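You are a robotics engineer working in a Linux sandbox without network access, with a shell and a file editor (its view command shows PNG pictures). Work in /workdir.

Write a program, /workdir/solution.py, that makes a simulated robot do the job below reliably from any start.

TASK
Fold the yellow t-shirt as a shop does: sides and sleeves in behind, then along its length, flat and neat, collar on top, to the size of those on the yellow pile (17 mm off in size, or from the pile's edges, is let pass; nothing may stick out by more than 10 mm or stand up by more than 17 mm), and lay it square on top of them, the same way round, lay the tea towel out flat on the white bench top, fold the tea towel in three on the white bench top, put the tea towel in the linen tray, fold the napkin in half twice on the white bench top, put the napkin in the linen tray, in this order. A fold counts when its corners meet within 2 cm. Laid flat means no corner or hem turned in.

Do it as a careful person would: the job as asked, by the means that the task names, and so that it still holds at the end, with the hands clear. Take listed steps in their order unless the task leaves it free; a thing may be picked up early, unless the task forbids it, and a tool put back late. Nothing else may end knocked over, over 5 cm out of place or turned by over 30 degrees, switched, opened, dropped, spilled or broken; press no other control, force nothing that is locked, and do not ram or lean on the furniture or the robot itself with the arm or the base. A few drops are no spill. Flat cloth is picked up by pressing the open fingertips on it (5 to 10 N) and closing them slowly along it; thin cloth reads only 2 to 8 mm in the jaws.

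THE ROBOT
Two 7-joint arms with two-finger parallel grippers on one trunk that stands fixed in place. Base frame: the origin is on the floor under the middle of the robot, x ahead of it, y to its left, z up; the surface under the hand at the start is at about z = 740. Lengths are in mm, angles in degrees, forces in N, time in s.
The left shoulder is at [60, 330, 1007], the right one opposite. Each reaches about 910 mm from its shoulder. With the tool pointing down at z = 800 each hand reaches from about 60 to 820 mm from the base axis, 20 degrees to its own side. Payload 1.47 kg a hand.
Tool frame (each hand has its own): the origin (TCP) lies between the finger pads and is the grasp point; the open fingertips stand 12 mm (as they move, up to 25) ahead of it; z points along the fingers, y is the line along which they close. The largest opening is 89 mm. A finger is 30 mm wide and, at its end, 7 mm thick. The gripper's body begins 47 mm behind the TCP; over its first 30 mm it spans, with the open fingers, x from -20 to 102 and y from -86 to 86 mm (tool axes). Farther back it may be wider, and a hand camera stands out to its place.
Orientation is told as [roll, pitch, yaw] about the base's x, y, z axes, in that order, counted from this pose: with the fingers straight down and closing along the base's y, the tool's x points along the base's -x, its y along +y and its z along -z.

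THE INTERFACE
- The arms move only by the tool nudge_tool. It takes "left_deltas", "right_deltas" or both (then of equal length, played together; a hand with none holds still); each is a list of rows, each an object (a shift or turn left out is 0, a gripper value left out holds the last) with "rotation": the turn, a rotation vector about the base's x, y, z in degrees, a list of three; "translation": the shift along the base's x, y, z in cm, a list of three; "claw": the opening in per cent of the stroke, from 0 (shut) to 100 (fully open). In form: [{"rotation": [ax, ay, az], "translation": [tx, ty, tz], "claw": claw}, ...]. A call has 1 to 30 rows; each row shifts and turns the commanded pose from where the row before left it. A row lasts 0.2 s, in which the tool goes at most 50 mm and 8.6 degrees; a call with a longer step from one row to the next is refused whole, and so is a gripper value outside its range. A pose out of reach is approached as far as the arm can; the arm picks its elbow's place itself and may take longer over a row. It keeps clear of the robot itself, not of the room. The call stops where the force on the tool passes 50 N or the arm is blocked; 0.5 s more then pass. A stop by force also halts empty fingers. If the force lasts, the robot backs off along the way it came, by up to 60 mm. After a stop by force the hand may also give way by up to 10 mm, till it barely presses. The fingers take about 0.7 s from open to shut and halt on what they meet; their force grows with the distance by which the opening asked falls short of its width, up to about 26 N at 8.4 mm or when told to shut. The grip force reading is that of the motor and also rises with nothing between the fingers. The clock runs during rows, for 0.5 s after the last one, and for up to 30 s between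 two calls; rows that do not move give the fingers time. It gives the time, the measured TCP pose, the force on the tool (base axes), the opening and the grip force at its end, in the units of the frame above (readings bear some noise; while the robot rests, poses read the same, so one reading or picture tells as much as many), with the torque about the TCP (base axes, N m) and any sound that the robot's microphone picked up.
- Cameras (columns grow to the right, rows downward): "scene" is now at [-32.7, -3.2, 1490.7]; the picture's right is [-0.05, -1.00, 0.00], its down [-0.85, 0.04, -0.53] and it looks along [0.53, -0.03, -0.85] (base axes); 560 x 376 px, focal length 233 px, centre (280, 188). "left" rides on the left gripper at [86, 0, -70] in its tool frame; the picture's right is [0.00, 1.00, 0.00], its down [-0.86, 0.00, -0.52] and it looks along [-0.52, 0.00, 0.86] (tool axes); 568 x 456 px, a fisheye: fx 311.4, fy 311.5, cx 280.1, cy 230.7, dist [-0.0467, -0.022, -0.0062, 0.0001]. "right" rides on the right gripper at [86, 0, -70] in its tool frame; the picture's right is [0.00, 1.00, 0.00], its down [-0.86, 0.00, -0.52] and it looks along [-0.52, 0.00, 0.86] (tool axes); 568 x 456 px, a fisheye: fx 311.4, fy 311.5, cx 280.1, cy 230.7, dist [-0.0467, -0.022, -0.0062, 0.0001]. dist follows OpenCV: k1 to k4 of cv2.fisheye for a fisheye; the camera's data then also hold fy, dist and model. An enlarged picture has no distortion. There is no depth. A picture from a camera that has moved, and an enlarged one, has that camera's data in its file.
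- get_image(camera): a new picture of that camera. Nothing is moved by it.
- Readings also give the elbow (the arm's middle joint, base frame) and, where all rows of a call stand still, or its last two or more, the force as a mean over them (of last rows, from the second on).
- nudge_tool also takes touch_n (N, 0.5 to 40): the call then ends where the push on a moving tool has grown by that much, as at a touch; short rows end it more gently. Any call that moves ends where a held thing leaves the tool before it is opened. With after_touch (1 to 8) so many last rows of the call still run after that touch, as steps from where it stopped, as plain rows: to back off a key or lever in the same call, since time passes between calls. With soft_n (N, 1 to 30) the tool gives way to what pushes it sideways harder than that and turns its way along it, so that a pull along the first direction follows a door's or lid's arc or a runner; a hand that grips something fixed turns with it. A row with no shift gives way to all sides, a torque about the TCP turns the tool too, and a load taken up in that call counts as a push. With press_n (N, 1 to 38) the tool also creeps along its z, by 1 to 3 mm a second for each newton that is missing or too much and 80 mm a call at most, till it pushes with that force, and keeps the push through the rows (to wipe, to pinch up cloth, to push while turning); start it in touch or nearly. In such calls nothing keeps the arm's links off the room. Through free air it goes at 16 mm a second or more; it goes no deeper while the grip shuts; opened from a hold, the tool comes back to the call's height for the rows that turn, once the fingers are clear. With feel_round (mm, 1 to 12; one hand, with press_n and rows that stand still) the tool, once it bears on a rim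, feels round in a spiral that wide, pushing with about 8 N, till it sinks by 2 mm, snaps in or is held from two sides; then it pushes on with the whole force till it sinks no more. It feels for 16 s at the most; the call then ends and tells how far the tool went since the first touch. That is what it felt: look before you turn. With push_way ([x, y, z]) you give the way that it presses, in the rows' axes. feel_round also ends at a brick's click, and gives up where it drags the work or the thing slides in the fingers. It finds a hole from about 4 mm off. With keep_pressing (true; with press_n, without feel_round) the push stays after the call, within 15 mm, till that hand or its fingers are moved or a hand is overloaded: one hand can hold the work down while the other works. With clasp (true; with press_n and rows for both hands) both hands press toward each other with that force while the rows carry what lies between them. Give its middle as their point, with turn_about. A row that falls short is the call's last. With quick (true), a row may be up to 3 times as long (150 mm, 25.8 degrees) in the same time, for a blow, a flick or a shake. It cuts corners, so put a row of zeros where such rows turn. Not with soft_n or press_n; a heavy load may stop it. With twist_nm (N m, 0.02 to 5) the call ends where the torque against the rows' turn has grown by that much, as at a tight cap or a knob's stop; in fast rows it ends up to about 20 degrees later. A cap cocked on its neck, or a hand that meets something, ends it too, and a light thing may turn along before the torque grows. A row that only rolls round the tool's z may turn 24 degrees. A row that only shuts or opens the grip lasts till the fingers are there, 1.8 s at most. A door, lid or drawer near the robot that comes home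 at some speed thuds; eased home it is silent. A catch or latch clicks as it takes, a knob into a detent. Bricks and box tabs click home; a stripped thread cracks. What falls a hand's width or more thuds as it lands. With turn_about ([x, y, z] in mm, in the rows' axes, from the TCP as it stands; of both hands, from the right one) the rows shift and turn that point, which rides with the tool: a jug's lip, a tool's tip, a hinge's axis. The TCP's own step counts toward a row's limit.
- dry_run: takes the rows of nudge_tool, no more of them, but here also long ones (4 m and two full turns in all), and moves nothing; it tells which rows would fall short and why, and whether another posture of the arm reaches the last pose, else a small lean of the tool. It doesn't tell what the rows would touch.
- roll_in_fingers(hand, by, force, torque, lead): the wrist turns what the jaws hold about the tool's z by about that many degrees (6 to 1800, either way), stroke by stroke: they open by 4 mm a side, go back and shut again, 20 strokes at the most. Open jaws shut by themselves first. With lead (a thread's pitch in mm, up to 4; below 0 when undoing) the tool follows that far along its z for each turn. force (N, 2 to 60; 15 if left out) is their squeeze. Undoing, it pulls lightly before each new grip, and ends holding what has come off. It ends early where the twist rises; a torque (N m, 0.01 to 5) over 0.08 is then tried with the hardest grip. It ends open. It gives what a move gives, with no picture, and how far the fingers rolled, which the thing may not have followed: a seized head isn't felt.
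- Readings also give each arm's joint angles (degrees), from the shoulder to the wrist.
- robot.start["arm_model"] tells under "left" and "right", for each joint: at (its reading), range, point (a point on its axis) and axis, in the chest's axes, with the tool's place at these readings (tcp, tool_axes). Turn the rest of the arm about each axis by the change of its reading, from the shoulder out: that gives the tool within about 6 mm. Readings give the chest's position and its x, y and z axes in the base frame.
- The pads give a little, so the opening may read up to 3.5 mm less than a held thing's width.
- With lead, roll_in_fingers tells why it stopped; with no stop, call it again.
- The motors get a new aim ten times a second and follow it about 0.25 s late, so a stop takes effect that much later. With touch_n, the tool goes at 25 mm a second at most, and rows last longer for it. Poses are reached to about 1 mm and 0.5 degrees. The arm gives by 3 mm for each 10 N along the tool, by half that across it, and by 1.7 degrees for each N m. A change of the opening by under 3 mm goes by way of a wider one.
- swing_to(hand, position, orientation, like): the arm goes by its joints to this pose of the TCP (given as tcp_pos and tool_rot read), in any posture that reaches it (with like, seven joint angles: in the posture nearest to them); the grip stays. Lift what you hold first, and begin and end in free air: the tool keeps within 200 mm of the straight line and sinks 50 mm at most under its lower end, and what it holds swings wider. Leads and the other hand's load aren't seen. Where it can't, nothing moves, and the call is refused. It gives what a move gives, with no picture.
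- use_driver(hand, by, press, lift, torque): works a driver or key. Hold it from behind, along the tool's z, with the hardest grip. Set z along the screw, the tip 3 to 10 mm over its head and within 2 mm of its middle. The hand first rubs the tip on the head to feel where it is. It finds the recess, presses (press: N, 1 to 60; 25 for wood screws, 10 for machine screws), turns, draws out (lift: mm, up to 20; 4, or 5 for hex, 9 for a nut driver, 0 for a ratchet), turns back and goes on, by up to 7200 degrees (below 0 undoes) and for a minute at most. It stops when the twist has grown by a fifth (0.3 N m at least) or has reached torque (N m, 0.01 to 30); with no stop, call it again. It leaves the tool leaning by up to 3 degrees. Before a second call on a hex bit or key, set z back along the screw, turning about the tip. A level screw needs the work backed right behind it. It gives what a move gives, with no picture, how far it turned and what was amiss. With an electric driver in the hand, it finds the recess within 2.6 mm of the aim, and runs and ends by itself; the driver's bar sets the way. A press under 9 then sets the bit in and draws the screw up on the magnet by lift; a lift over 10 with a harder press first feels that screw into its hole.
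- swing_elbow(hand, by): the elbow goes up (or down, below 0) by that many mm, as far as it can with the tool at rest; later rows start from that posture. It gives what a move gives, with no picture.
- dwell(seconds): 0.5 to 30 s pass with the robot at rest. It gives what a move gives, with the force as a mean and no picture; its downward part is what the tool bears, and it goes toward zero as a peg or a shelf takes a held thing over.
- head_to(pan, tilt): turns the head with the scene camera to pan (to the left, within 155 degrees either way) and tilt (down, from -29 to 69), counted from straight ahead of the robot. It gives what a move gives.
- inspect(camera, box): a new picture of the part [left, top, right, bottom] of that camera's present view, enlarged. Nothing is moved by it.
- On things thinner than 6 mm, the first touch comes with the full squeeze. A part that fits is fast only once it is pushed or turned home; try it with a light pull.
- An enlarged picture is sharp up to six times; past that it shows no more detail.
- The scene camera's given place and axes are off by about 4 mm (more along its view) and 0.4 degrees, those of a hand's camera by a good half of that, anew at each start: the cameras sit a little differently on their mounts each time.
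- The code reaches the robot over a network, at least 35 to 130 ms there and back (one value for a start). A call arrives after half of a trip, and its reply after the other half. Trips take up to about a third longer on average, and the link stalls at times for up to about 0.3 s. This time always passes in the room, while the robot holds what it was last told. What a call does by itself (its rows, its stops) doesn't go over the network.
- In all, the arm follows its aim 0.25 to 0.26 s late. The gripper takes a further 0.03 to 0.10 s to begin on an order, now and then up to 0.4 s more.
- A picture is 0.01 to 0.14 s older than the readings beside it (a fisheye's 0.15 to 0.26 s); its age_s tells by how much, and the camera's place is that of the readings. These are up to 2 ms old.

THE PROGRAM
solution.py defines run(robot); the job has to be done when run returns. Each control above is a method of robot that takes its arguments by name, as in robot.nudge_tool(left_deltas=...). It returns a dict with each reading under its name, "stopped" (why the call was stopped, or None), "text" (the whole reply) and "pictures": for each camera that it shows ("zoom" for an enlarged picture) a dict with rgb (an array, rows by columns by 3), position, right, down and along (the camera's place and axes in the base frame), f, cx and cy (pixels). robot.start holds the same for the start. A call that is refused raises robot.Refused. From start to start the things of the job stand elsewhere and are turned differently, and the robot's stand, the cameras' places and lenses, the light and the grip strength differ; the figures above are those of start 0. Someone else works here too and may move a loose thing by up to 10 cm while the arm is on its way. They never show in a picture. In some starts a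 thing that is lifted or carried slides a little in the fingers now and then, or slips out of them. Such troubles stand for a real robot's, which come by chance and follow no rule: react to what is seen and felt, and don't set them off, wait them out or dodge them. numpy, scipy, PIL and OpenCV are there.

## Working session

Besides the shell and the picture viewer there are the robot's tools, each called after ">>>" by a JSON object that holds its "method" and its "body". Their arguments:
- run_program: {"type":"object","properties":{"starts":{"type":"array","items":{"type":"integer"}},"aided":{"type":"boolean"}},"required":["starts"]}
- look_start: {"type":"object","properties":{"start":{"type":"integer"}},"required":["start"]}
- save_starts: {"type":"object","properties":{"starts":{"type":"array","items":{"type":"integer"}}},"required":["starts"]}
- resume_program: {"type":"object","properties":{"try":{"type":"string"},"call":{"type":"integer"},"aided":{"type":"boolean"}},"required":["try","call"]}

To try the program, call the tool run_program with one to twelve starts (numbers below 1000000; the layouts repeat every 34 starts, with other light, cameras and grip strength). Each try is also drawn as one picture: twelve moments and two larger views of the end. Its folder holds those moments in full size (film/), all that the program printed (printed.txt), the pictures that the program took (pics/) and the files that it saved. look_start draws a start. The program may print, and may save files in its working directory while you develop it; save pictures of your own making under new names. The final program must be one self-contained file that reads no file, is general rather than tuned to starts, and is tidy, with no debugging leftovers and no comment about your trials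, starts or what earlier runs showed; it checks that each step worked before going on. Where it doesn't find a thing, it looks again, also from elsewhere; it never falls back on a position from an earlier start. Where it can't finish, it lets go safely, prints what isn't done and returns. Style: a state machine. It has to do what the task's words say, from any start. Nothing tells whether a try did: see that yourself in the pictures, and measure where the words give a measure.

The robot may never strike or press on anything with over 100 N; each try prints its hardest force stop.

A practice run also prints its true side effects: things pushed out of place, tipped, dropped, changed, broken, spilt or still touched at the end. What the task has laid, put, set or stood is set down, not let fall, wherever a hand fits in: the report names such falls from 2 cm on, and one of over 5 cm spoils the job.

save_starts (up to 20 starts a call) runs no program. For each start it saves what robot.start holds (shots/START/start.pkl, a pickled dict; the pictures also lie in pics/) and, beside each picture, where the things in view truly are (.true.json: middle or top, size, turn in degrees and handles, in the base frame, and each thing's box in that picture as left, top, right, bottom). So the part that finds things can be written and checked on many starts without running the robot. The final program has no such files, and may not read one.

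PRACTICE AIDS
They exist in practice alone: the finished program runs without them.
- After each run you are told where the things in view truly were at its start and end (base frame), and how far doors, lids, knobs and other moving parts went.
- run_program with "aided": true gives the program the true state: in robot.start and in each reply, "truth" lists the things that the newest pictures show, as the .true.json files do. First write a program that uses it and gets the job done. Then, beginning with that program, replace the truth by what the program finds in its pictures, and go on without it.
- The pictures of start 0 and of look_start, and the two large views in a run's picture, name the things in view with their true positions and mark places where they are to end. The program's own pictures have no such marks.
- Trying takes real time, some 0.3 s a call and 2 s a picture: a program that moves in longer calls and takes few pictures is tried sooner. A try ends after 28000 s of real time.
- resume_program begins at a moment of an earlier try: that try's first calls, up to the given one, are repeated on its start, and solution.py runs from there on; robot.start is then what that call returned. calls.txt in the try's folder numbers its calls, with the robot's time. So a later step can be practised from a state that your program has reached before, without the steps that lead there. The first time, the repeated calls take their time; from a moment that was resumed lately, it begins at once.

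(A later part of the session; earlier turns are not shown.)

```bash
cd /workdir; cat src/c_cloth.py; cat src/d_shirt.py
```

```text
# ---------------------------------------------------------------- handling cloth

PINCH_FORCE = 6.5


def pinch(arms, grips, opening, thickness=1.0, clear=3.0, tries=3, help_up=0.0, pace=9.0, drop=0.0, shove=0.0, reopen=False):
    """Pinches up cloth with each hand of grips = {hand: (xy, heading, tilt[, side])}; tells whether all hold it.

    The jaws close by pace a row. At the edge of a stack, the finger on that side (1 is the right) stays lower
    by drop, and with a shove of 1 it does all the closing. Where only one hand holds, it rises by help_up,
    so that the other finds a wrinkle to take.
    """
    def at(hand, height, width):
        xy, heading, tilt, side = (*grips[hand], 0)[:4]
        return pose(hand, xy + unit(heading + 90) * side * shove * (opening - width) / 2, height, heading, tilt,
                    side * math.degrees(math.asin(drop / max(width + 7, 20))), opening)

    def above(height):
        return {hand: (*at(hand, height, opening), opening) for hand in grips}

    def closing(hand):
        widths = np.linspace(opening, 5 + 0.6 * thickness, max(1, round((opening - 4) / pace)) + 1)
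        poses = [at(hand, 0, width) for width in widths]
        return [{"translation": [*(after[0] - before[0])[:2] / 10, -0.01], "claw": claw(width),
                 "rotation": Rotation.from_matrix(after[1] @ before[1].T).as_rotvec(degrees=True).tolist()}
                for before, after, width in zip(poses, poses[1:], widths[1:])]

    for hand, goal in above(70).items():
        if length(arms.position(hand) - goal[0]) > 120:
            arms.swing(hand, goal)
    for attempt in range(tries):
        arms.move([above(35 if attempt else 70)], rest=2)
        arms.move([above(thickness + clear)], speed=130, rest=2)
        arms.play({hand: [STILL] * (6 + int(clear // 3)) + closing(hand) + [{"translation": [0, 0, -0.01]}] for hand in grips},
                  press_n=PINCH_FORCE)
        arms.play({hand: [STILL, {"claw": 0}, STILL] for hand in grips}, press_n=2.5)
        holding = [hand for hand in grips if arms.opening(hand) >= HELD]
        grips = {hand: grip for hand, grip in grips.items() if hand not in holding}
        if not grips:
            return True
        if reopen and not holding:
            arms.play({hand: [STILL] * 2 + [{"claw": claw(width), "translation": [0, 0, -0.01]} for width in np.linspace(10, opening, 7)]
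                       + [STILL] * 2 for hand in grips}, press_n=4)
            continue
        arms.move([{hand: (arms.position(hand) + [0, 0, 6], None, 22) for hand in grips}], rest=1)
        if holding and help_up and attempt < tries - 1:
            arms.shift(holding, (0, 0, help_up), speed=100)
            help_up, opening = 0, min(opening, 44)
    return False


def rub(arms, hand, route, height, force, heading=None, opening=STROKE):
    """Slides a thing through a route of (place, direction), with the open fingertips pressed on it."""
    far, facing = max(route, key=lambda step: length(step[0] - SHOULDER[hand][:2]))
    heading = bearing(far - SHOULDER[hand][:2]) if heading is None else facing + heading
    axes = pose(hand, far, height + 30, heading, opening=opening)[1]

    def at(xy, direction, z):
        turned = Rotation.from_euler("z", direction - facing, degrees=True).as_matrix() @ axes
        return np.array([xy[0], xy[1], z]) - turned[:, 2] * tip_ahead(opening), turned, opening

    arms.swing(hand, at(*route[0], BENCH_Z + height + 70))
    arms.move([{hand: at(*route[0], BENCH_Z + height + 8 + 15 * abs(axes[2, 0]))}], rest=2)
    arms.shift([hand], (0, 0, -height - 20), touch_n=min(force, 3.0))
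    if force > 3:
        arms.play({hand: [STILL] * 5}, press_n=force, push_way=[0, 0, -1])
    z = arms.tip(hand)[2]
    arms.move([{hand: at(*step, z)[:2]} for step in route[1:]], speed=60, turn=15, press_n=force, push_way=[0, 0, -1])
    arms.shift([hand], (0, 0, 70), speed=150)


def withdraw(arms, hands=HANDS, apart=70):
    arms.shift(hands, (0, apart, 60), speed=240)
    arms.stow(hands)


class Ridge:
    """A line of cloth, pinched up by one hand or two, that is to be laid over in some direction.

    Each hand has (its place to the left of the ridge's middle, its heading from that direction, its tilt).
    """

    def __init__(self, arms, **hands):
        self.arms, self.hands = arms, hands

    def poses(self, middle, direction, height, roll=0.0, opening=3.0):
        """A roll leans the hands forward, so that the fingers trail."""
        return {hand: pose(hand, middle + unit(direction + 90) * left, height, direction + heading, tilt,
                           roll * np.sign(heading), opening) for hand, (left, heading, tilt) in self.hands.items()}

    def pinch(self, middle, direction, opening, **options):
        return pinch(self.arms, {hand: (middle + unit(direction + 90) * left, direction + heading, tilt, np.sign(heading))
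                                 for hand, (left, heading, tilt) in self.hands.items()}, opening, **options)

    def held(self):
        return all(self.arms.opening(hand) >= HELD for hand in self.hands)

    def tauten(self, middle, direction, height, most, force):
        """Draws the hands apart, each by that much at most, till the cloth pulls with that force."""
        self.hands = {hand: (left + np.sign(left) * most, *rest) for hand, (left, *rest) in self.hands.items()}
        self.carry([(middle, direction, height)], touch_n=force)
        self.hands = {hand: ((self.arms.tip(hand)[:2] - middle) @ unit(direction + 90) - np.sign(left) * 4, *rest)
                      for hand, (left, *rest) in self.hands.items()}

    def carry(self, steps, **options):
        """Goes through steps of (middle, direction, height[, roll])."""
        return self.arms.move([self.poses(*step) for step in steps], **options)

    def sweep(self, origin, direction, steps, **options):
        """Goes through steps of (distance from the origin, height[, roll])."""
        return self.carry([(origin + unit(direction) * ahead, direction, *rest) for ahead, *rest in steps], **options)

    def lay(self, end, direction, hang, height, roll, floor=0.0, drag=30.0, speed=130):
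        """Lays the hanging cloth out so that it trails behind the ridge, which comes to rest at the end."""
        start = -hang - drag
        self.sweep(end, direction, [(start - 10, floor + hang + 30, roll)], speed=150)
        self.sweep(end, direction, [(start + 15, floor + hang - 15, roll), (22 - hang, floor + hang - 22, roll),
                                    (-45, max(height, floor + 45), roll), (0, height, roll)], speed=speed)

    def release(self, end, direction, height, roll, opening=24.0, ahead=25.0):
        poses = self.poses(end, direction, height, roll, opening)
        self.arms.move([{hand: (*goal, opening) for hand, goal in poses.items()}], rest=2)
        self.sweep(end, direction, [(ahead, height + 20, roll, opening), (1.3 * ahead, height + 90, roll / 2, opening)], speed=180)


# ---------------------------------------------------------------- the t-shirt

PILE_HEIGHT = 42.0
BENCH_DEPTH = 740.0
SIDE_FOLD = 84.0            # from the shirt's centre line to the middle of each side fold
SIDE_TAPER = {1: 2.7, -1: 1.8}      # the folds close in toward the collar, where the sleeves push them out
HEM_SHARE = 0.468           # the share of the shirt's length that goes underneath
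FOLD_INSET = 17.0           # from the sides to the hands on the cross fold
FOLD_OPENING = 60.0
FOLD_ROLL = 48.0
FOLD_TOE = 8.0
FOLD_DRAG = 15.0
FOLD_SPEED = 80.0
FOLD_HANG = 195.0           # how far the shirt hangs below the fingertips
GRIP_BEHIND = 96.0          # from the folded shirt's middle back to the fingertips on the fold
LIFT_SPEED = 150.0
PAT_AHEAD = 72.0
PAT_IN = 0.0
PRINT_BEHIND = 33.0         # from the folded shirt's middle back to its two outer flowers

# The ridge's way for each side, as (distance outward, height, roll): up and in, then down and out.
TUCKS = {1: ([(-30, 60), (-140, 180)], [(30, 24, 20), (55, 10, 20)]),
         -1: ([(-25, 60), (-70, 130), (-145, 168)], [(-100, 140), (-45, 83, 15), (-8, 21, 30), (10, 10, 30)])}


def shirt_frame(outline):
    """The box round the unfolded length of the shirt, with its near end on the hem."""
    frame = outline.extent(0)
    right, left = outline.span(frame, 40 - frame.long / 2, 200 - frame.long / 2)
    frame = outline.edge(Box(frame.at(0, (right + left) / 2), 0, frame.long, left - right))
    right, left = outline.span(frame, 40 - frame.long / 2, 200 - frame.long / 2)
    long = outline.extent(frame.direction).long
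    return Box(frame.at((long - frame.long) / 2, (right + left) / 2), frame.direction, long, left - right)


def tuck_side(arms, frame, side):
    """Folds the side and sleeve beyond the fold line in behind the shirt."""
    middle = frame.at(210 - frame.long / 2, side * SIDE_FOLD)
    outward = frame.direction + (90 - SIDE_TAPER[side]) * side
    near, far = ("right", "left") if middle[1] - 65 * side > 0 else ("left", "right")
    ridge = Ridge(arms, **{near: (175 * side, -90 * side, 0), far: (-175 * side, -90 * side, 0)})
    held = ridge.pinch(middle, outward, 32, thickness=4, clear=6)
    if held:
        up, down = TUCKS[side]
        ridge.sweep(middle, outward, up, speed=150)
        ridge.sweep(middle, outward, down, speed=120)
        ahead, height, roll = down[-1]
        ridge.release(middle + unit(outward) * ahead, outward, height - 6, roll, opening=31)
    else:
        ridge.release(middle, outward, 4, 0, ahead=0)
    arms.stow((near, far) if side * SIDE[near] < 0 else (far, near))
    return held


def flowers(picture, near, height):
    """The middle of the shirt's two outer flowers and the direction of its collar, or None."""
    red, purple = (choose(picture.outlines(colour, height, 120), near) for colour in ("red", "purple"))
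    if red is None or purple is None or not 35 < length(red.middle - purple.middle) < 85:
        return None
    return (red.middle + purple.middle) / 2, bearing(red.middle - purple.middle) - 90


def find_pile(eyes, shirt, guess=None):
    """The box of the pile's top, directed toward the collar."""
    if guess is None:
        eyes.arms.stow()
        places = [outline.middle for outline in eyes.take().outlines("yellow", PILE_HEIGHT - 15)
                  if length(outline.middle - shirt.middle) > 200] + [np.array([720.0, -330.0])]
    else:
        places = [guess.middle]
    for xy in places:
        for _ in range(3):
            picture = eyes.from_above("right", xy, PILE_HEIGHT, 300)
            picture.hide(shirt.grown(4))
            outline = choose(picture.outlines("yellow", PILE_HEIGHT - 10), xy)
            if outline is None:
                break
            if length(outline.middle - xy) < 25:
                red = choose(picture.outlines("red", PILE_HEIGHT, 120), outline.middle)
                box = outline.box(0 if red is None else bearing(red.middle - outline.middle) - 135)
                if 190 < box.long < 250 and 155 < box.wide < 210:
                    return Box(box.middle, nearest(box.direction), box.long, box.wide)
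            xy = outline.middle
    raise Failed("the pile is not in sight")


def room(box, obstacles):
    """The least gap between a box and some points."""
    return float((np.abs(box.local(obstacles)) - [box.long / 2, box.wide / 2]).max(1).min())


def room_along(route, obstacles):
    return min(room(start.toward(stop, share), obstacles)
               for start, stop in zip(route, route[1:]) for share in np.linspace(0, 1, 12))


def route_out(pile, obstacles):
    """Boxes that lead the pile, clear of other things, to where both hands can lay the shirt on it."""
    def strain(box):
        axes = orient(box.direction + 90, -FOLD_TOE, -FOLD_ROLL)
        tips = np.r_[box.at(box.long / 2 + FOLD_DRAG, 70), BENCH_Z + PILE_HEIGHT + FOLD_HANG + 35]
        return max(0.0, wrist_distance("left", tips - axes[:, 2] * tip_ahead(0), axes) - WRIST_REACH)

    ends = [pile.moved((x, y), direction) for x in range(540, 780, 15) for y in range(-380, 0, 8) for direction in range(-12, 9, 4)]
    gaps = [room(end, obstacles) for end in ends]
    costs = [strain(end) + 1.5 * max(0.0, 38 - gap) + length(end.middle - pile.middle) / 12 + max(0.0, 620 - end.middle[0]) / 8
             + abs(end.direction - pile.direction) / 3 if gap > 16 else np.inf for end, gap in zip(ends, gaps)]
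    for index in np.argsort(costs)[:min(400, np.isfinite(costs).sum())]:
        end, least = ends[index], min(room(pile, obstacles), gaps[index], 32) - 3
        for out, back in ((0, 0), (0, 50), (20, 50), (0, 100), (30, 100), (30, 150), (30, 200)):
            route = [pile, pile.moved(pile.middle + [out, 0]), end.moved(end.at(back)), end]
            if room_along(route, obstacles) >= least:
                return route
    raise Failed("there is no free way to bring the pile within reach")


def route_home(pile, home, obstacles):
    """Boxes that lead the pile forward, to the right and forward again, back to its place."""
    least = min(room(pile, obstacles), room(home, obstacles), 28) - 3
    turn, options = home.direction - pile.direction, []
    for first in range(0, 240, 15):
        for last in range(-30, 240, 15):
            start, stop = pile.at(first), home.at(-last)
            across = length(stop - start)
            total = max(first + across + max(last, 0), 6 * abs(turn), 1.0)
            route = [pile, pile.moved(start, pile.direction + turn * first / total),
                     pile.moved(stop, pile.direction + turn * (first + across) / total), home]
            slant = abs(nearest(bearing(stop - start) + 90 - (route[1].direction + route[2].direction) / 2, 0, 180))
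            cost = (slant * min(1.0, across / 40) + max(0.0, start[0] - 720, stop[0] - 720) / 4 + max(0, -last)
                    + 4 * (first > 0) + 4 * (last > 0))
            options.append((cost, route if last > 0 else route[:3]))
    options.sort(key=lambda option: option[0])
    return next((route for _, route in options if room_along(route, obstacles) >= least), options[0][1])


def draw_pile(arms, route):
    """Slides the bare pile along a route by pressing on its top."""
    rub(arms, "right", [(box.at(-20), box.direction) for box in route], PILE_HEIGHT, 9.0)


def push_pile(arms, start, stop):
    """Pushes the pile from one box to another with the open fingertips, low down on the side that trails."""
    ahead, left = start.toward(stop, 0.5).local(stop.middle)
    if ahead > abs(left):
        spot, away, heading, tilt = np.array([-start.long / 2 - 8, -start.long / 2 * left / ahead]), np.array([-1, 0]), 0, 35
    else:
        side = -np.sign(left)
        spot, away = np.array([-start.wide / 2 * ahead / abs(left), side * (start.wide / 2 + 18)]), np.array([0, side])
        heading, tilt = 90 * side, 0
    spot = np.where(away == 0, np.clip(spot, -35, 35), spot)

    def at(share, gap, height):
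        box = start.toward(stop, share)
        return {"right": (*pose("right", box.at(*spot + away * gap), height, box.direction + heading, tilt, 0, STROKE), STROKE)}

    arms.swing("right", at(0, 35, 130)["right"])
    arms.move([at(0, 35, 90)], rest=1)
    if arms.move([at(0, 35, 4)], touch_n=6) is None:
        arms.move([at(share, 0, 4) for share in np.linspace(0, 1, 6)], speed=60, turn=15)
        arms.move([at(1, 25, 4)])
    arms.shift(["right"], (0, 0, 120))


def fold_onto_pile(arms, frame, pile):
    """Folds the narrowed shirt across and lays it on the pile."""
    middle, toward_hem = frame.at((HEM_SHARE - 0.5) * frame.long), frame.direction + 180
    grip = max(frame.wide / 2 - FOLD_INSET, 66.0)
    ridge = Ridge(arms, left=(-grip, -90, 0), right=(grip, 90, 0))
    if not ridge.pinch(middle, toward_hem, FOLD_OPENING, thickness=8, clear=14):
        ridge.release(middle, toward_hem, 8, 0, ahead=0)
        withdraw(arms)
        return False
    ridge = Ridge(arms, left=(-grip, -90, -FOLD_TOE), right=(grip, 90, -FOLD_TOE))
    ridge.sweep(middle, toward_hem, [(-25, 60, 10), (-90, 150, 25), (-150, 240, 40), (-160, 275, FOLD_ROLL)], speed=LIFT_SPEED)
    end, forward = pile.at(-GRIP_BEHIND), pile.direction + 180
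    ridge.lay(end, forward, FOLD_HANG, PILE_HEIGHT + 8, FOLD_ROLL, floor=PILE_HEIGHT, drag=FOLD_DRAG, speed=FOLD_SPEED)
    ridge.release(end, forward, PILE_HEIGHT - 4, FOLD_ROLL, opening=30, ahead=35)
    return True


def pat_fold(arms, pile):
    """Presses the cross fold flat."""
    ridge = Ridge(arms, left=(-62, -90, -5), right=(62, 90, -5))
    ridge.sweep(pile.at(-85), pile.direction + 180, [(0, PILE_HEIGHT + 90, 0, 30), (0, PILE_HEIGHT + 35, 0, 30)])
    arms.shift(HANDS, (0, 0, -33), touch_n=5)
    arms.shift(HANDS, (0, 0, 70), (0, 70, 90))


def pat_shoulders(arms, pile):
    """Pats the shoulders in flush with the pile's sides, with the backs of the shut fingers."""
    def at(gap, height):
        return {hand: (*pose(hand, pile.at(PAT_AHEAD, SIDE[hand] * (pile.wide / 2 + 11 + gap)), height, pile.direction, 15), 0)
                for hand in HANDS}

    for hand, goal in at(60, 130).items():
        arms.swing(hand, goal)
    arms.move([at(55, 100), at(55, 25)])
    arms.move([at(0, 25), at(-PAT_IN, PILE_HEIGHT + 4)] if PAT_IN else [at(0, 25)], speed=50, rest=1)
    arms.move([at(25, PILE_HEIGHT + 8), at(70, 130)], speed=120)


def find_stack(eyes, guess):
    """The box of the pile with the shirt on it."""
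    picture = eyes.from_above("right", guess.middle, PILE_HEIGHT, 320)
    outline = choose(picture.outlines("yellow", PILE_HEIGHT + 20), guess.middle)
    if outline is None:
        raise Failed("the pile is not in sight")
    box = outline.box(guess.direction)
    return guess.moved(box.middle, box.direction)


def return_pile(arms, eyes, pile, home, obstacles):
    """Pushes the pile back to its place, leg by leg; tells whether it got there."""
    goals = [home.moved(home.middle + [ahead, 0]) for ahead in (0, 8, 16, 24)]
    goal = next((goal for goal in goals if room(goal, obstacles) > 30), goals[-1])
    for _ in range(7):
        if length(pile.middle - home.middle) < 30 and abs(pile.direction - home.direction) < 16:
            return True
        stop = next((box for box in route_home(pile, goal, obstacles) if length(box.middle - pile.middle) > 14), None)
        if stop is None:
            break
        push_pile(arms, pile, stop)
        pile = find_stack(eyes, stop)
    return length(pile.middle - home.middle) < 42 and abs(pile.direction - home.direction) < 26
```

```bash
cd /workdir; cat src/e_linen.py; cat src/f_napkin.py
```

```text
# ---------------------------------------------------------------- the tea towel

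TOWEL_LONG, TOWEL_WIDE = 435.0, 290.0
CORNER_IN = 18.0
APEX_IN, APEX_OPENING = 14.0, 50.0
SPREAD_ROLL, SPREAD_HEIGHT, SPREAD_OPENING = -12.0, 22.0, 40.0
THIRD_AT = 298.0            # from the towel's near end to the ridge that is laid on that end
THIRD_INSET = 22.0
THIRD_OPENING = 60.0
THIRD_LIFT, THIRD_LATE, THIRD_END = 60.0, 88.0, -18.0
THIRD_ROLL = 30.0
EDGE_IN, EDGE_OPENING, EDGE_ROLL, EDGE_DROP, EDGE_TILT, EDGE_PACE = 20.0, 64.0, 0.0, 3.5, 0.0, 4.5
TRAY_RIM = 30.0


def pull_apart(arms, heap, lane):
    """Stretches the towel between two opposite corners and lays it down as a triangle.

    The right hand keeps its corner.
    """
    near, far = heap.extreme(-135) + unit(42) * CORNER_IN, heap.extreme(60) - unit(45) * 41
    if not (pinch(arms, {"right": (near, -45, 0)}, 56) and pinch(arms, {"left": (far, -45, 0)}, 60, clear=14)):
        return False
    arms.move([{"right": pose("right", near + [17, -62], 135, -45), "left": pose("left", far + [10, -48], 135, -45)}])
    ridge, middle = Ridge(arms, left=(195, 0, 0), right=(-195, 0, 0)), np.array([450.0, lane + 15])
    ridge.carry([(middle, 0, 315)])
    ridge.tauten(middle, 0, 315, 70, 2.0)
    ridge.sweep(middle, 0, [(170, 285), (90, 195), (-60, 45), (-110, 5)], speed=150)
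    held = ridge.held()
    arms.open(["left"], 45)
    arms.shift(["left"], (0, 0, 130))
    arms.stow(["left"])
    return held


def hang_and_lay(arms, triangle, start):
    """Takes the corner next to the held one, lets the towel hang from both and lays it out from the start on."""
    held, apex = arms.tip("right")[:2], triangle.extreme(-20)
    direction = bearing(apex - held) - 90
    spot = apex + unit(direction - 135) * APEX_IN
    if not (0.7 < length(spot - held) / TOWEL_WIDE < 1.05 and pinch(arms, {"left": (spot, direction - 45, 0)}, APEX_OPENING)):
        return False
    half, middle = min(length(spot - held), TOWEL_WIDE - 40) / 2, (spot + held) / 2
    ridge = Ridge(arms, left=(half, -45, 0), right=(-half, 45, 0))
    ridge.carry([(middle, direction, 120), ((middle + start) / 2 + [40, 0], direction / 2, 330), (start, 0, TOWEL_LONG + 50)])
    ridge.tauten(start, 0, TOWEL_LONG + 50, 30, 1.5)
    held, end = ridge.held(), TOWEL_LONG + 45
    ridge.sweep(start, 0, [(70, TOWEL_LONG - 25), (110, TOWEL_LONG - 45), (end - 220, 230), (end - 70, 70, SPREAD_ROLL / 2),
                           (end, SPREAD_HEIGHT, SPREAD_ROLL)], speed=160)
    arms.open(HANDS, SPREAD_OPENING)
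    arms.shift(HANDS, (0, 0, 20), (0, 15, 100), speed=130)
    return held


def flat_box(outline, long, wide):
    """The box of a cloth of that size that lies flat, or None."""
    box = outline.sides(outline.box())
    box = box if (box.long > box.wide) == (long > wide) or long == wide else box.turned(1)
    fits = abs(box.long - long) < 20 and abs(box.wide - wide) < 20
    return box if fits and outline.outside(box.corners()).max() < 20 else None


def fold_in_three(arms, box):
    """Pinches up the line at two thirds and lays it on the near end, so that the thirds lie in a Z."""
    toward, end = box.direction + 180, box.at(-box.long / 2)
    middle, grip = box.at(THIRD_AT - box.long / 2), box.wide / 2 - THIRD_INSET
    ridge = Ridge(arms, left=(-grip, -90, 0), right=(grip, 90, 0))
    held = ridge.pinch(middle, toward, THIRD_OPENING, help_up=25)
    if held:
        ridge.sweep(end, toward, [(20 - THIRD_AT, 50), (-170, THIRD_LIFT), (-70, THIRD_LATE, THIRD_ROLL / 2),
                                  (THIRD_END - 12, THIRD_LATE / 2, THIRD_ROLL), (THIRD_END, 6, THIRD_ROLL)], speed=130)
        ridge.release(end + unit(toward) * THIRD_END, toward, 5, THIRD_ROLL)
    else:
        ridge.sweep(middle, toward, [(0, 4)])
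        ridge.release(middle, toward, 4, 0, ahead=0)
    withdraw(arms, apart=0)
    return held


def find_tray(eyes, guess=None, colours="wood"):
    """The box of the tray's rim, directed across it and away from the left shoulder, or as the guess is."""
    if guess is None:
        eyes.arms.stow()
        places = [outline.middle for outline in eyes.take().outlines("wood", TRAY_RIM) if outline.middle[1] > 200]
    else:
        places = [guess.middle]
    for xy in places[:2] + [np.array([700.0, 540.0])]:
        for _ in range(3):
            outline = choose(eyes.from_above("left", xy, TRAY_RIM, 400).outlines(colours, TRAY_RIM - 1), xy)
            if outline is None:
                break
            box = outline.box()
            box = box if box.long < box.wide else box.turned(1)
            if length(box.middle - xy) < 40 and 170 < box.long < 250 and 300 < box.wide < 400:
                near = bearing(box.middle - SHOULDER["left"][:2]) if guess is None else guess.direction
                return box.moved(box.middle, nearest(box.direction, near, 180))
            xy = box.middle
    raise Failed("the linen tray is not in sight")


def tray_route(home, parked):
    """Boxes that lead the tray away from the walls, turn it and bring it across the bench."""
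    pivot = np.array([parked.middle[0], np.clip(home.middle[1] - 60, parked.middle[1] + 330, parked.middle[1] + 420)])
    turns = np.linspace(home.direction, parked.direction, math.ceil(abs(home.direction - parked.direction) / 12) + 1)
    return [home] + [home.moved(pivot, direction) for direction in turns] + [parked]


def slide_tray(arms, route):
    """Takes the tray by its near side and slides it along a route; tells whether it was held all the way."""
    home = max(route, key=lambda box: box.middle[1])
    aside = np.clip(home.local(SHOULDER["left"][:2])[1] / 4, -110, 110) * (length(home.at(-home.long / 2) - SHOULDER["left"][:2]) > 660)
    turn = 90 if home.direction < 15 else -90

    def at(box, height):
        return {"left": pose("left", box.at(3 - box.long / 2, aside), height, box.direction + turn)}

    arms.swing("left", at(route[0], 110)["left"])
    arms.move([{"left": (*at(route[0], TRAY_RIM + 14)["left"], 26)}], rest=3)
    held = arms.move([at(route[0], 13)], touch_n=5) is None
    if held:
        arms.play({"left": [{"claw": 0}]})
        held = arms.opening("left") > 2 and arms.move([at(box, 13) for box in route[1:]], speed=110, turn=25, rest=1) is None
        arms.open(["left"], 22)
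    arms.shift(["left"], (0, 0, 100))
    return held


def carry_towel(arms, box, tray):
    """Takes the folded towel by its far fold, which holds all layers, and lays it in the tray."""
    spot, hang = box.at(box.long / 2 - EDGE_IN), box.long - EDGE_IN - EDGE_OPENING / 2
    grip = box.wide / 2 - THIRD_INSET - 3
    ridge = Ridge(arms, left=(grip, 90, EDGE_TILT), right=(-grip, -90, EDGE_TILT))
    held = ridge.pinch(spot, box.direction, EDGE_OPENING, thickness=2, clear=10, pace=EDGE_PACE, drop=EDGE_DROP)
    if held:
        end = tray.at(hang + 20 - box.long / 2)
        ridge.sweep(spot, box.direction, [(-10, 50), (-40, hang + 45)], speed=130)
        ridge.lay(end, tray.direction, hang, 11, EDGE_ROLL, floor=10, drag=20, speed=100)
        held = ridge.held()
        ridge.release(end, tray.direction, 10, EDGE_ROLL, ahead=25)
    else:
        ridge.release(spot, box.direction, 5, 0, ahead=0)
    withdraw(arms)
    return held
# ---------------------------------------------------------------- the napkin

NAPKIN_SIZE = 270.0
SLIDE_AHEAD = 80.0
HALF_INSET = 22.0
HALF_OPENING = 72.0
HALF_ROLL, HALF_DRAG = 48.0, 35.0
BRINK_Y = -595.0            # here the robot's plate leaves the bench's front edge free
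OVERHANG = 32.0
TIP_GAP = 7.0               # between the fingertips and the front edge
TAKE_ROLL = 70.0
RUB_FORCE, RUB_AT = 2.0, 25.0
QUARTER_AT = 45.0           # from the open side to the hand
QUARTER_APEX, QUARTER_ROLL, QUARTER_BIAS, QUARTER_SPEED = 100.0, 30.0, 0.0, 110.0
CREASE_ROLL, CREASE_DRAG = 45.0, 20.0


def folding_place(front, pile):
    """Where both hands can stand on the napkin, clear of the pile."""
    x, rim = front + NAPKIN_SIZE / 2 + 10, pile.rim()
    near = rim[rim[:, 0] < x + NAPKIN_SIZE / 2 + 100]
    return np.array([x, max([-270.0, *near[:, 1] + 110])])


def slide_napkin(arms, box, place):
    route = [box, box.moved((place[0], min(box.middle[1] + 50, place[1])), 0), box.moved(place, 0)]
    rub(arms, "right", [(step.at(0, SLIDE_AHEAD), step.direction) for step in route], 0, 2.0, heading=-90)


def fold_in_half(arms, box):
    """Lifts the napkin by its middle line and lays it down double, with the crease on the left."""
    grip, direction, hang = box.long / 2 - HALF_INSET, box.direction + 90, (box.wide - HALF_OPENING) / 2 + 6
    ridge = Ridge(arms, left=(grip, -90, 0), right=(-grip, -90, 0))
    held = ridge.pinch(box.middle, direction, HALF_OPENING, help_up=45, reopen=True)
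    if held:
        end = box.middle + [0, 70]
        ridge.sweep(box.middle, direction, [(0, 50), (-20, hang + 45)], speed=130)
        ridge.lay(end, 90, hang, 4, HALF_ROLL, drag=HALF_DRAG)
        held = ridge.held()
        ridge.release(end, 90, 3, HALF_ROLL)
    else:
        ridge.sweep(box.middle, direction, [(0, 4)])
        ridge.release(box.middle, direction, 4, 0, ahead=0)
    withdraw(arms, apart=0)
    return held


def overhang(box, front):
    return front - box.at(-box.long / 2)[0]


def slide_to_brink(arms, box, front):
    """Slides the folded napkin till its near end sticks out over the bench's front edge."""
    end = box.moved((front - OVERHANG - 3 + box.long / 2, BRINK_Y), 0)
    if box.middle[1] > BRINK_Y + 100:
        route, spot = [box, box.moved((box.middle[0], BRINK_Y + 80), 0), end], (-10, RUB_AT - box.wide / 2)
        rub(arms, "right", [(step.at(*spot), step.direction) for step in route], 2, RUB_FORCE, heading=-90)
    else:
        rub(arms, "right", [(step.at(OVERHANG + 22 - box.long / 2), step.direction) for step in (box, end)], 12, RUB_FORCE,
            heading=0, opening=box.wide - 45)


def take_overhang(arms, box, front, left, height):
    """Takes the end that sticks out between level jaws; gives the fingertips' place, or None."""
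    end = box.at(-box.long / 2, left)
    spot = end + unit(box.direction) * (front - TIP_GAP - end[0])
    axes = orient(box.direction - 90, 0, TAKE_ROLL)

    def at(back, up):
        return {"right": (np.r_[spot - unit(box.direction) * back, BENCH_Z + height + up] - axes[:, 2] * tip_ahead(10), axes, 48)}

    arms.swing("right", at(55, 120)["right"])
    arms.move([at(55, 0)], rest=1)
    arms.move([at(8, 0)], speed=100)
    arms.move([at(0, 0)], touch_n=4)
    arms.play({"right": [{"claw": claw(width), "translation": [0, 0, 0.001]} for width in (36, 26, 16, 9)] + [{"claw": 0}, STILL]})
    if arms.opening("right") >= HELD:
        return arms.tip("right")[:2]
    arms.open(["right"], 48)
    arms.move([at(55, 0), at(55, 120)])
    return None


def fold_over(arms, box, front):
    """Turns the near end of the halved napkin over onto its far end."""
    spot = take_overhang(arms, box, front, QUARTER_AT - box.wide / 2, 0)
    if spot is None:
        return False
    way = -2 * box.local(spot)[0] + QUARTER_BIAS
    ridge = Ridge(arms, right=(0, -90, 0))
    ridge.sweep(spot, box.direction, [(0.02 * way, 12, 10 - TAKE_ROLL), (0.13 * way, 45, -30), (0.42 * way, QUARTER_APEX, -5),
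                                      (0.7 * way, 0.8 * QUARTER_APEX, QUARTER_ROLL / 2), (0.92 * way, 35, QUARTER_ROLL),
                                      (way, 7, QUARTER_ROLL)], speed=QUARTER_SPEED)
    held = ridge.held()
    ridge.release(spot + unit(box.direction) * way, box.direction, 6, QUARTER_ROLL)
    return held


def carry_napkin(arms, box, front, tray, floor=12.0):
    """Takes the folded napkin by its second crease, which holds all layers, and lays it on the towel."""
    spot = take_overhang(arms, box, front, 0, 2)
    if spot is None:
        return False
    hang = box.long / 2 - box.local(spot)[0]
    ridge, end, toward = Ridge(arms, right=(0, 90, 0)), tray.at(box.long / 2 - hang), tray.direction + 180
    ridge.sweep(spot, box.direction + 180, [(-5, 20, TAKE_ROLL - 10), (-50, 90, 35), (-130, hang + 130, 20)], speed=130)
    ridge.sweep(end, toward, [(-hang, hang + 130, 20)], speed=170)
    ridge.lay(end, toward, hang, floor + 5, CREASE_ROLL, floor=floor, drag=CREASE_DRAG, speed=100)
    held = ridge.held()
    ridge.release(end, toward, floor + 4, CREASE_ROLL, opening=32)
    return held
```

```bash
cd /workdir; for f in dev/b.sh dev/hook.py dev/nb.py dev/s5.py dev/n1.py dev/e16.py dev/var.py dev/post.sh dev/t9.py; do echo "=== $f"; cat $f; done
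```

```text
=== dev/b.sh
#!/bin/bash
cd /workdir; dev/mk.sh src/a_core.py src/b_vision.py src/c_cloth.py src/d_shirt.py src/e_linen.py src/f_napkin.py "$@" && python3 dev/names.py; date
=== dev/hook.py
# ---- dev hooks
import time, pickle, builtins, traceback
np.set_printoptions(precision=1, suppress=True, linewidth=200)
_LOG=open('log.txt','w'); _T0=time.time(); _KEEP=[]; _A=[None]; TAG=['']
def log(*a): builtins.print(*[round(x,1) if isinstance(x,float) else x for x in a],file=_LOG,flush=True)
def stamp(): return f"[{_A[0].readings['clock']:.0f}/{time.time()-_T0:.0f}]"
def truth(name): return [t for t in _A[0].readings.get('truth',[]) if t['name']==name]
def dump(): pickle.dump(_KEEP,open('keep.pkl','wb'))
STARTS= {0: [440, 466, 1000], 1: [425, 183, 1073], 2: [460, 446, 985], 3: [408, 220, 1031], 4: [410, 214, 1024], 5: [503, 418, 1041], 6: [404, 226, 1078], 7: [389, 346, 1063], 8: [387, 254, 1074], 9: [381, 420, 1063], 10: [426, 425, 1087], 11: [410, 215, 1065], 12: [477, 450, 1014], 13: [410, 214, 1041], 14: [391, 248, 1068], 15: [482, 370, 1012], 16: [428, 175, 1076], 17: [476, 407, 1068], 18: [425, 323, 1002], 19: [417, 200, 1075], 20: [431, 261, 1078], 21: [500, 414, 996], 22: [415, 205, 1053], 23: [419, 379, 1087], 24: [442, 371, 987], 25: [419, 197, 1023], 26: [426, 266, 1012], 27: [419, 196, 1075], 28: [452, 454, 1009], 29: [484, 420, 999], 30: [468, 234, 982], 31: [451, 404, 1087], 32: [456, 450, 1048], 33: [443, 230, 979]}
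def layout(robot):
    p=np.array(robot.start['left_tcp_pos'])
    return min(STARTS,key=lambda s:np.linalg.norm(p-STARTS[s]))
_call=Arms.call
def _logged(self,name,**kw):
    _A[0]=self
    r=_call(self,name,**kw)
    st=r.get('stopped')
    if st and 'as much as was asked' not in st: log('  STOP',stamp(),TAG[0],name,st[:130])
    tx=r.get('text') or ''
    if not st and 'short' in tx: log('  SHORT',stamp(),TAG[0],tx[max(0,tx.index('short')-80):][:220].replace('\n',' '))
    if name in('get_image','inspect'):
        p=dict(r['pictures']['zoom' if name=='inspect' else kw['camera']]); p['rgb']=cv2.imencode('.png',np.ascontiguousarray(p['rgb']))[1]
        _KEEP.append((TAG[0]+':'+kw['camera'][0]+('z' if name=='inspect' else ''),p,r.get('truth')))
    if kw.get('press_n')==2.5: log('  pinch',stamp(),*[f"{h[0]}{self.opening(h)}" for h in HANDS if h+'_deltas' in kw])
    return r
Arms.call=_logged
def note(tag,obj): _KEEP.append((tag,None,obj))
def bx(b): return f"({b.middle[0]:.0f},{b.middle[1]:.0f}) {b.direction:.1f}deg {b.long:.0f}x{b.wide:.0f}"
Box.__repr__=bx
def guarded(f,*a):
    try: f(*a)
    except Exception as e: log('EXC',stamp(),repr(e)[:250],[l.strip()[-60:] for l in traceback.format_exc().split('\n') if 'line' in l][-5:-1])
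=== dev/nb.py
STS=[0,2,3,5,8,10,11,12,15,17,26,29]
PILES={15:[772,-306,-62], 17:[755,-325,-59], 0: [632.0, -317.0, -88.0], 2: [754.0, -271.0, -101.0], 3: [645.0, -354.0, -90.0], 4: [828.0, -337.0, -99.0], 5: [794.0, -233.0, -95.0], 8: [650.0, -355.0, -87.0], 12: [730.0, -322.0, -56.0], 19: [711.0, -428.0, -86.0], 29: [653.0, -318.0, -84.0], 1: [771, -314, -68], 6: [810, -400, -81], 7: [639, -357, -81], 9: [766, -290, -113], 11: [692, -431, -92], 31: [881, -225, -85], 10: [709, -313, -80], 26: [696, -411, -75]}
def D(c,i,j): return round(length(c[i]-c[j]))
def spread(c): return max(D(c,i,j) for i in range(4) for j in range(4))
def I(x): return np.round(x).astype(int).tolist()
def nap(arms,look=True):
    for cam in ('scene','right','left'):
        if look: arms.call('get_image',camera=cam)
        t=truth('napkin')
        if t: break
        look=True
    t=t[0]; return np.array(t['own_corners'])[:,:2],int(t['top_z']-740)
def sides(c): return [D(c,j,(j+1)%4) for j in range(4)]
def napbox(c):
    d=np.mean([nearest(bearing(c[(j+1)%4]-c[j]),0,90) for j in range(4)]); return Box(c.mean(0),d,270,270)
def prepare(arms):
    """dump the shirt, slide the napkin to the work place (truth)"""
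    arms.call('head_to',pan=0,tilt=58); arms.call('get_image',camera='scene')
    s=truth('yellow t-shirt')[0]; c=s['centre']; front=s['own_corners'][0][0]-30
    arms.stow(['left'])
    pinch(arms,{'right':(np.array([c[0]+20,c[1]]),0,0)},40,thickness=3)
    arms.move([{'right':([c[0],c[1],1100],)},{'right':([760,-560,1080],orient(0,40))},{'right':([840,-660,850],)}],speed=240); arms.open(['right'],60)
    arms.move([{'right':([640,-480,1000],orient(0))}],speed=240)
    p=PILES[layout(arms.robot)]; p=Box(p[:2],p[2]+90,229,189)
    c,_=nap(arms); x=max(front+160,400); fetch_napkin(arms,napbox(c),float(np.clip(p.corners()[:,0].min()-155,front+140,x)),np.array([x,-50.]))
    return front
=== dev/s5.py
def state(tag,eyes,near,look=True):
    TAG[0]=tag
    s=find_stack(eyes,near) if look else None
    b=sorted(truth('folded yellow t-shirt'),key=lambda t:-t['centre'][2]); t=truth('yellow t-shirt')
    P=Box(b[0]['centre'][:2],nearest(b[0]['yaw']+90,0,180),229,189) if b else near
    L=lambda x:P.local(np.array(x)[...,:2]).round().astype(int).tolist()
    log(' ',tag,stamp(),'pile',P,'seen',s and (L(s.middle),round(s.direction-P.direction,1)),*(['cor',L(t[0]['corners']),'top',t[0]['top_z']-782] if t else []))
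    return s,P
def shirt(arms):
    eyes=Eyes(arms); arms.stow(); arms.call('head_to',pan=0,tilt=58); TAG[0]='cal'; eyes.calibrate()
    TAG[0]='flat'; f=shirt_frame(eyes.find('t-shirt','yellow',2)); body=f.wide
    tuck_side(arms,f,1)
    TAG[0]='one'; g=shirt_frame(eyes.find('t-shirt','yellow',4))
    tuck_side(arms,Box(g.at(0,(body-g.wide)/2),g.direction,g.long,body),-1)
    TAG[0]='two'; o=eyes.find('t-shirt','yellow',7); g=o.sides(o.box()); g2=o.extent(g.direction); g=Box(g.at(g.local(g2.middle)[0]),g.direction,g2.long,g.wide); log(' two',stamp(),g,[np.round(o.span(g,s,s+80)) for s in(-200,-40,100)])
    TAG[0]='nap'; nap=eyes.find('napkin','pink').points[::4]
    TAG[0]='pile'; home=find_pile(eyes,g2); ob=np.r_[nap,o.points[::4]]; r=route_out(home,ob); log(' route',r[0],r[-1])
    draw_pile(arms,r); TAG[0]='park'; pile=find_pile(eyes,g2,r[-1])
    if length(pile.middle-r[-1].middle)>12 or abs(pile.direction-r[-1].direction)>5:
        log(' off',pile); draw_pile(arms,[pile,r[-1]]); pile=find_pile(eyes,g2,r[-1])
    log(' parked',stamp(),pile,[(b['centre'],b['yaw']+90) for b in truth('folded yellow t-shirt')])
    TAG[0]='fold'; arms.stow(); fold_onto_pile(arms,g,pile); withdraw(arms,['left'])
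    state('laid',eyes,pile); TAG[0]='pat'; arms.stow()
    if PATF:
        for h,goal in Ridge(arms,left=(-70,-90,-5),right=(70,90,-5)).poses(pile.at(-85),pile.direction+180,PILE_HEIGHT+110).items(): arms.swing(h,goal)
        pat_fold(arms,pile)
    pat_shoulders(arms,pile); arms.stow(['left']); s,P=state('patted',eyes,pile)
    _pp=push_pile
    def pp(arms,a,b):
        log('   push',a,'->',b); _pp(arms,a,b)
    globals()['push_pile']=pp
    TAG[0]='ret'; ok=return_pile(arms,eyes,pile,home,nap); log(' home',ok,home); state('back',eyes,home)
def run(robot):
    L=layout(robot)
    V={0:dict(),1:dict(FOLD_TOE=0,PAT_IN=6),2:dict(FOLD_TOE=16),3:dict(FOLD_INSET=11,PAT_IN=10),4:dict(FOLD_INSET=25,PATF=0),5:dict(LIFT_SPEED=70,PAT_IN=6),
       6:dict(SIDE_TAPER={1:3,-1:2}),7:dict(SIDE_TAPER={1:4,-1:3},SIDE_FOLD=82,PATF=0),9:dict(FOLD_SPEED=45,PAT_AHEAD=90),11:dict(FOLD_DRAG=40,FOLD_TOE=16,PAT_IN=14),12:dict(FOLD_ROLL=62,FOLD_INSET=12,FOLD_DRAG=0),31:dict(FOLD_OPENING=72,FOLD_HANG=189,FOLD_TOE=0,PAT_IN=10,PAT_AHEAD=90)}[L]
    globals().update(dict(PATF=1),**V); log('L',L,V)
    guarded(shirt,Arms(robot)); dump()
=== dev/n1.py
PILES={15:[772,-306,-62], 17:[755,-325,-59], 0: [632.0, -317.0, -88.0], 2: [754.0, -271.0, -101.0], 3: [645.0, -354.0, -90.0], 4: [828.0, -337.0, -99.0], 5: [794.0, -233.0, -95.0], 8: [650.0, -355.0, -87.0], 12: [730.0, -322.0, -56.0], 19: [711.0, -428.0, -86.0], 29: [653.0, -318.0, -84.0], 1: [771, -314, -68], 6: [810, -400, -81], 7: [639, -357, -81], 9: [766, -290, -113], 11: [692, -431, -92], 31: [881, -225, -85], 10: [709, -313, -80], 26: [696, -411, -75]}
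def away(arms):
    c=truth('yellow t-shirt')[0]['centre']
    pinch(arms,{'right':(np.array([c[0]+20,c[1]]),0,0)},40,thickness=3)
    arms.move([{'right':([c[0],c[1],1100],)},{'right':([760,-560,1080],orient(0,40))},{'right':([840,-660,850],)}],speed=240); arms.open(['right'],60)
    arms.move([{'right':([640,-480,1000],orient(0))}],speed=240)
def cor(name):
    t=truth(name)[0]; return np.array(t['own_corners'])[:,:2],int(t['top_z']-740),t.get('lies_open')
def D(c,i,j): return round(length(c[i]-c[j]))
def spread(c): return max(D(c,i,j) for i in range(4) for j in range(4))
def I(x): return np.round(x).astype(int).tolist()
def towel(arms,eyes,front,lane,home,parked):
    TAG[0]='heap'; o=eyes.find('tea towel','blue',5)
    if not pull_apart(arms,o,lane): return log(' pull failed')
    TAG[0]='tri'; o=eyes.scan('blue',2)
    if not hang_and_lay(arms,o,np.array([max(280,front+10),lane])): return log(' hang failed')
    TAG[0]='flat'; o=eyes.find('tea towel','blue',1); c,top,op=cor('tea towel'); b=o.sides(o.box())
    log(' flat',b,I(o.outside(b.corners())),'sides',[D(c,i,(i+1)%4) for i in range(4)],'top',top,str(op))
    pass
    if not fold_in_three(arms,b): return log(' three failed')
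    TAG[0]='three'; o=eyes.find('tea towel','blue',5); e=b.at(-b.long/2)[0]; b=o.sides(o.box()); c,top,op=cor('tea towel')
    log(' three',b,'slid',round(e-b.at(-b.long/2)[0]),'DCBA',I(b.local(c)),'top',top)
    TAG[0]='fetch'; parked.middle[0]=max(parked.middle[0],b.corners()[:,0].max()+145); ok=slide_tray(arms,tray_route(home,parked)); tray=find_tray(eyes,parked); log(' parked',ok,tray,'err',I(tray.middle-parked.middle))
    TAG[0]='carry'; ok=carry_towel(arms,b,tray)
    TAG[0]='tray1'; eyes.from_above('left',tray.middle,15,330); c,top,op=cor('tea towel'); log(' tray',ok,'DCBA',I(tray.local(c)),'top',top,str(op))
    return tray
def napkin(arms,eyes,front,tray,pile):
    TAG[0]='nap'; o=eyes.find('napkin','pink'); x=max(front+160,400); fetch_napkin(arms,o.box(),float(np.clip(pile-155,front+140,x)),np.array([x,-50.]))
    TAG[0]='slid'; o=eyes.find('napkin','pink'); b=o.sides(o.box()); log(' slid',b)
    if not fold_in_half(arms,b): return log(' half failed')
    TAG[0]='half'; o=eyes.find('napkin','pink',2); b=o.sides(o.box()); c,top,op=cor('napkin'); log(' half',b,I(b.local(c)),'top',top)
    if not fold_in_quarters(arms,b): return log(' quarter failed')
    TAG[0]='quart'; o=eyes.find('napkin','pink',4); b=o.sides(o.box(90)); c,top,op=cor('napkin'); log(' quart',b,'SPREAD',spread(c),I(b.local(c)),'top',top,str(op))
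    if tray is None: return
    ok=carry_napkin(arms,b,tray)
    TAG[0]='tray2'; eyes.from_above('left',tray.middle,15,280); c,top,op=cor('napkin'); log(' tray',ok,'SPREAD',spread(c),I(tray.local(c)),'top',top,str(op))
def clear(arms):
    arms.open(HANDS,45)
    for h in HANDS:
        if arms.position(h)[2]<900: arms.shift([h],(0,30,120))
def job(arms):
    eyes=Eyes(arms); arms.stow(); arms.call('head_to',pan=0,tilt=58); TAG[0]='cal'; eyes.calibrate(); front=eyes.front_edge()
    TAG[0]='nap'; nap=eyes.find('napkin','pink'); lane=max(25,nap.extreme(90)[1]+265,60); eyes.take(); away(arms)
    TAG[0]='tray'; home=find_tray(eyes); lane=min(lane,home.corners()[:,1].min()-215)
    p=PILES[L_[0]]; p=Box(p[:2],p[2]+90,229,189); lane=max(lane,p.corners()[:,1].max()+195); parked=home.moved((max(front+160,400)+270,lane),0); log(' lane',round(lane),'home',home)
    T=[None]; guarded(lambda:T.__setitem__(0,towel(arms,eyes,front,lane,home,parked))); clear(arms); guarded(napkin,arms,eyes,front,T[0],p.corners()[:,0].min())
    if T[0]: clear(arms); arms.stow(); TAG[0]='back'; t=find_tray(eyes,T[0],'wood blue pink'); ok=slide_tray(arms,[t]+tray_route(home,parked)[-2::-1]); t=find_tray(eyes,home,'wood blue pink'); log(' back',stamp(),ok,I(t.middle-home.middle),round(t.direction-home.direction,1))
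L_=[0]
def run(robot):
    L=L_[0]=layout(robot)
    V=VARIANTS[L]; globals().update(V); log('L',L,' '.join(f"{k.lower().replace('opening','op')}={v}" for k,v in V.items()))
    guarded(job,Arms(robot)); dump()
=== dev/e16.py
def rel(c,b): return I(b.local(c)-[b.long/2,-b.wide/2])
def job(arms):
    eyes=Eyes(arms); arms.stow(); arms.call('head_to',pan=0,tilt=58); TAG[0]='nap'; fe=eyes.front_edge(); front=truth('white bench top')[0]['top'][0]-370
    c,_=nap(arms); slide_napkin(arms,napbox(c),np.array([front+145,-270.])); arms.stow(['right']); TAG[0]='slid'; c,_=nap(arms); b=napbox(c); log(' front err',fe-front,'slid',b,sides(c))
    if not fold_in_half(arms,b): return log(' half failed')
    def see(tag,xy,h):
        TAG[0]=tag; o=choose(eyes.from_above('right',np.array(xy,float),h,300).outlines('pink',h,2500),xy); c,top=nap(arms,False); b=o.sides(o.box())
        log(' '+tag,stamp(),b,'over',round(overhang(b,front)),'SPREAD %d'%spread(c) if b.long<200 else 'gaps %d %d'%(D(c,0,1),D(c,2,3)),rel(c,b),'top',top); return b
    def brink(tag,b,h):
        for i in range(2):
            slide_to_brink(arms,b,front); b=see(tag,(front-OVERHANG+b.long/2,BRINK_Y),h)
            if abs(overhang(b,front)-OVERHANG)<11: break
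        return b
    b=see('half',b.middle+[0,20],2); b=brink('brink',b,2)
    ok=fold_over(arms,b,front); log(' over',ok)
    b=see('quart',b.at(b.long/4),8)
    if not ok: return
    b=brink('brink2',b,8)
    ok=carry_napkin(arms,b,front,Box((front+170,-300),0,210,350),0); log(' carry',ok)
    see('tray',(front+170,-300),8)
_take=take_overhang
def take_overhang(arms,*a):
    r=_take(arms,*a); log('  took',arms.opening('right'),I(arms.tip('right')),arms.readings['right_ft_force']); return r
def run(robot):
    L=layout(robot); V=VARIANTS[L]; globals().update(V); log('L',L,' '.join(f"{k.lower().replace('opening','op').replace('quarter','q').replace('crease','c')}={v}" for k,v in V.items()))
    guarded(job,Arms(robot)); dump()
=== dev/var.py
VARIANTS={0:dict(),
 2:dict(QUARTER_AT=32,CREASE_ROLL=60),
 7:dict(QUARTER_AT=55,CREASE_ROLL=30),
 9:dict(QUARTER_APEX=75,CREASE_DRAG=50),
 10:dict(QUARTER_APEX=115,RUB_FORCE=1.2),
 12:dict(QUARTER_ROLL=45,RUB_FORCE=3),
 18:dict(OVERHANG=40,RUB_AT=40),
 23:dict(OVERHANG=26,QUARTER_AT=32,CREASE_DRAG=0),
 28:dict(QUARTER_SPEED=60,TAKE_ROLL=60),
 29:dict(QUARTER_APEX=85,QUARTER_ROLL=45,TAKE_ROLL=80),
 31:dict(QUARTER_AT=38),
 32:dict(QUARTER_ROLL=15,QUARTER_AT=38,CREASE_ROLL=60,CREASE_DRAG=50)}
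=== dev/post.sh
#!/bin/bash
# post.sh N : keep the pickles of run N and print its logs
cd /workdir; date; n=$(printf %03d $1); mkdir -p keep/r$1
for d in $(ls -d runs/${n}_start* | sort -t t -k3 -n); do s=${d##*start}; cp $d/keep.pkl keep/r$1/$s.pkl 2>/dev/null; cat $d/log.txt | sed -e 's/array//g' -e 's/np.float64//g' -e 's/\.0\b//g' -e 's/, /,/g' | awk '/^  pinch/{printf " p(%s %s)",$3,$4; next}{printf "\n%s",$0}' | cut -c1-330; done
=== dev/t9.py
import sys,os; sys.path.insert(0,'/workdir/dev')
from k import *
exec(''.join(open(f'/workdir/src/{n}.py').read() for n in('a_core','b_vision')))
class P2(Picture):
    def mask(self, colour):
        smooth = cv2.GaussianBlur(self.rgb.astype(np.float32), (0, 0), 0.8)
        level = np.log(smooth + 8)
        tint = level[..., :2] - level[..., 1:]
        paleness = smooth.min(2)
        tint -= np.median(tint[paleness >= np.percentile(paleness, 85)], axis=0)
        low, high, saturation = COLOURS[colour]
        hue = np.degrees(np.arctan2(tint[..., 1], tint[..., 0]))
        found = (hue > low) & (hue < high) & (np.linalg.norm(tint, axis=2) > saturation) & (self.rgb.max(2) > 30)
        found = cv2.medianBlur(found.astype(np.uint8), 3)
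        return cv2.morphologyEx(found, cv2.MORPH_CLOSE, np.ones((5, 5), np.uint8)) if self.focal[0] > 400 else found
ims=[];labs=[];n=0
for f in sorted(glob.glob('keep/r32/*.pkl')+glob.glob('keep/r28/*.pkl')+glob.glob('keep/r26/*.pkl')+glob.glob('keep/r24/*.pkl')):
    for tag,p,tr in load(f):
        if p is None or tag.endswith(':s'): continue
        t=tag.split(':')[0]
        col={'nap':'pink','slid':'pink','half':'pink','brink':'pink','brink2':'pink','quart':'pink','tray2':'pink','heap':'blue','tri':'blue','three':'blue','tray1':'blue','fetch':'wood','back':'wood blue pink','one':'yellow','two':'yellow','pile':'yellow','park':'yellow','patted':'yellow'}.get(t)
        if t=='flat': col='yellow' if 'r24' in f else 'blue'
        if t=='tray': col='pink' if 'r32' in f else 'wood'
        if t=='back' and 'r24' in f: col='yellow'
        if t=='cal': col='pink' if tag=='cal:r' else 'yellow' if tag=='cal:l' else None
        if not col: continue
        n+=1; A,B=Picture(p),P2(p); c=A.places([p['rgb'].shape[1]/2,p['rgb'].shape[0]*0.42])
        a,b=[choose(X.outlines(col,0,2500),c) for X in(A,B)]
        d=lambda o:np.array([*o.extent(0).middle,o.extent(0).long,o.extent(0).wide]) if o else np.zeros(4)
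        if np.abs(d(a)-d(b)).max()>5:
            im=p['rgb'].copy()
            for X,o,cl in((A,a,(255,0,0)),(B,b,(0,160,0))):
                if o: cv2.polylines(im,[X.pixels(o.points).round().astype(np.int32)],True,cl,2)
            ims.append(cv2.resize(im,(300,240))); labs.append(f[5:-4]+' '+tag)
print(n,len(ims)); show(ims[:30],6,1,labs[:30])
```

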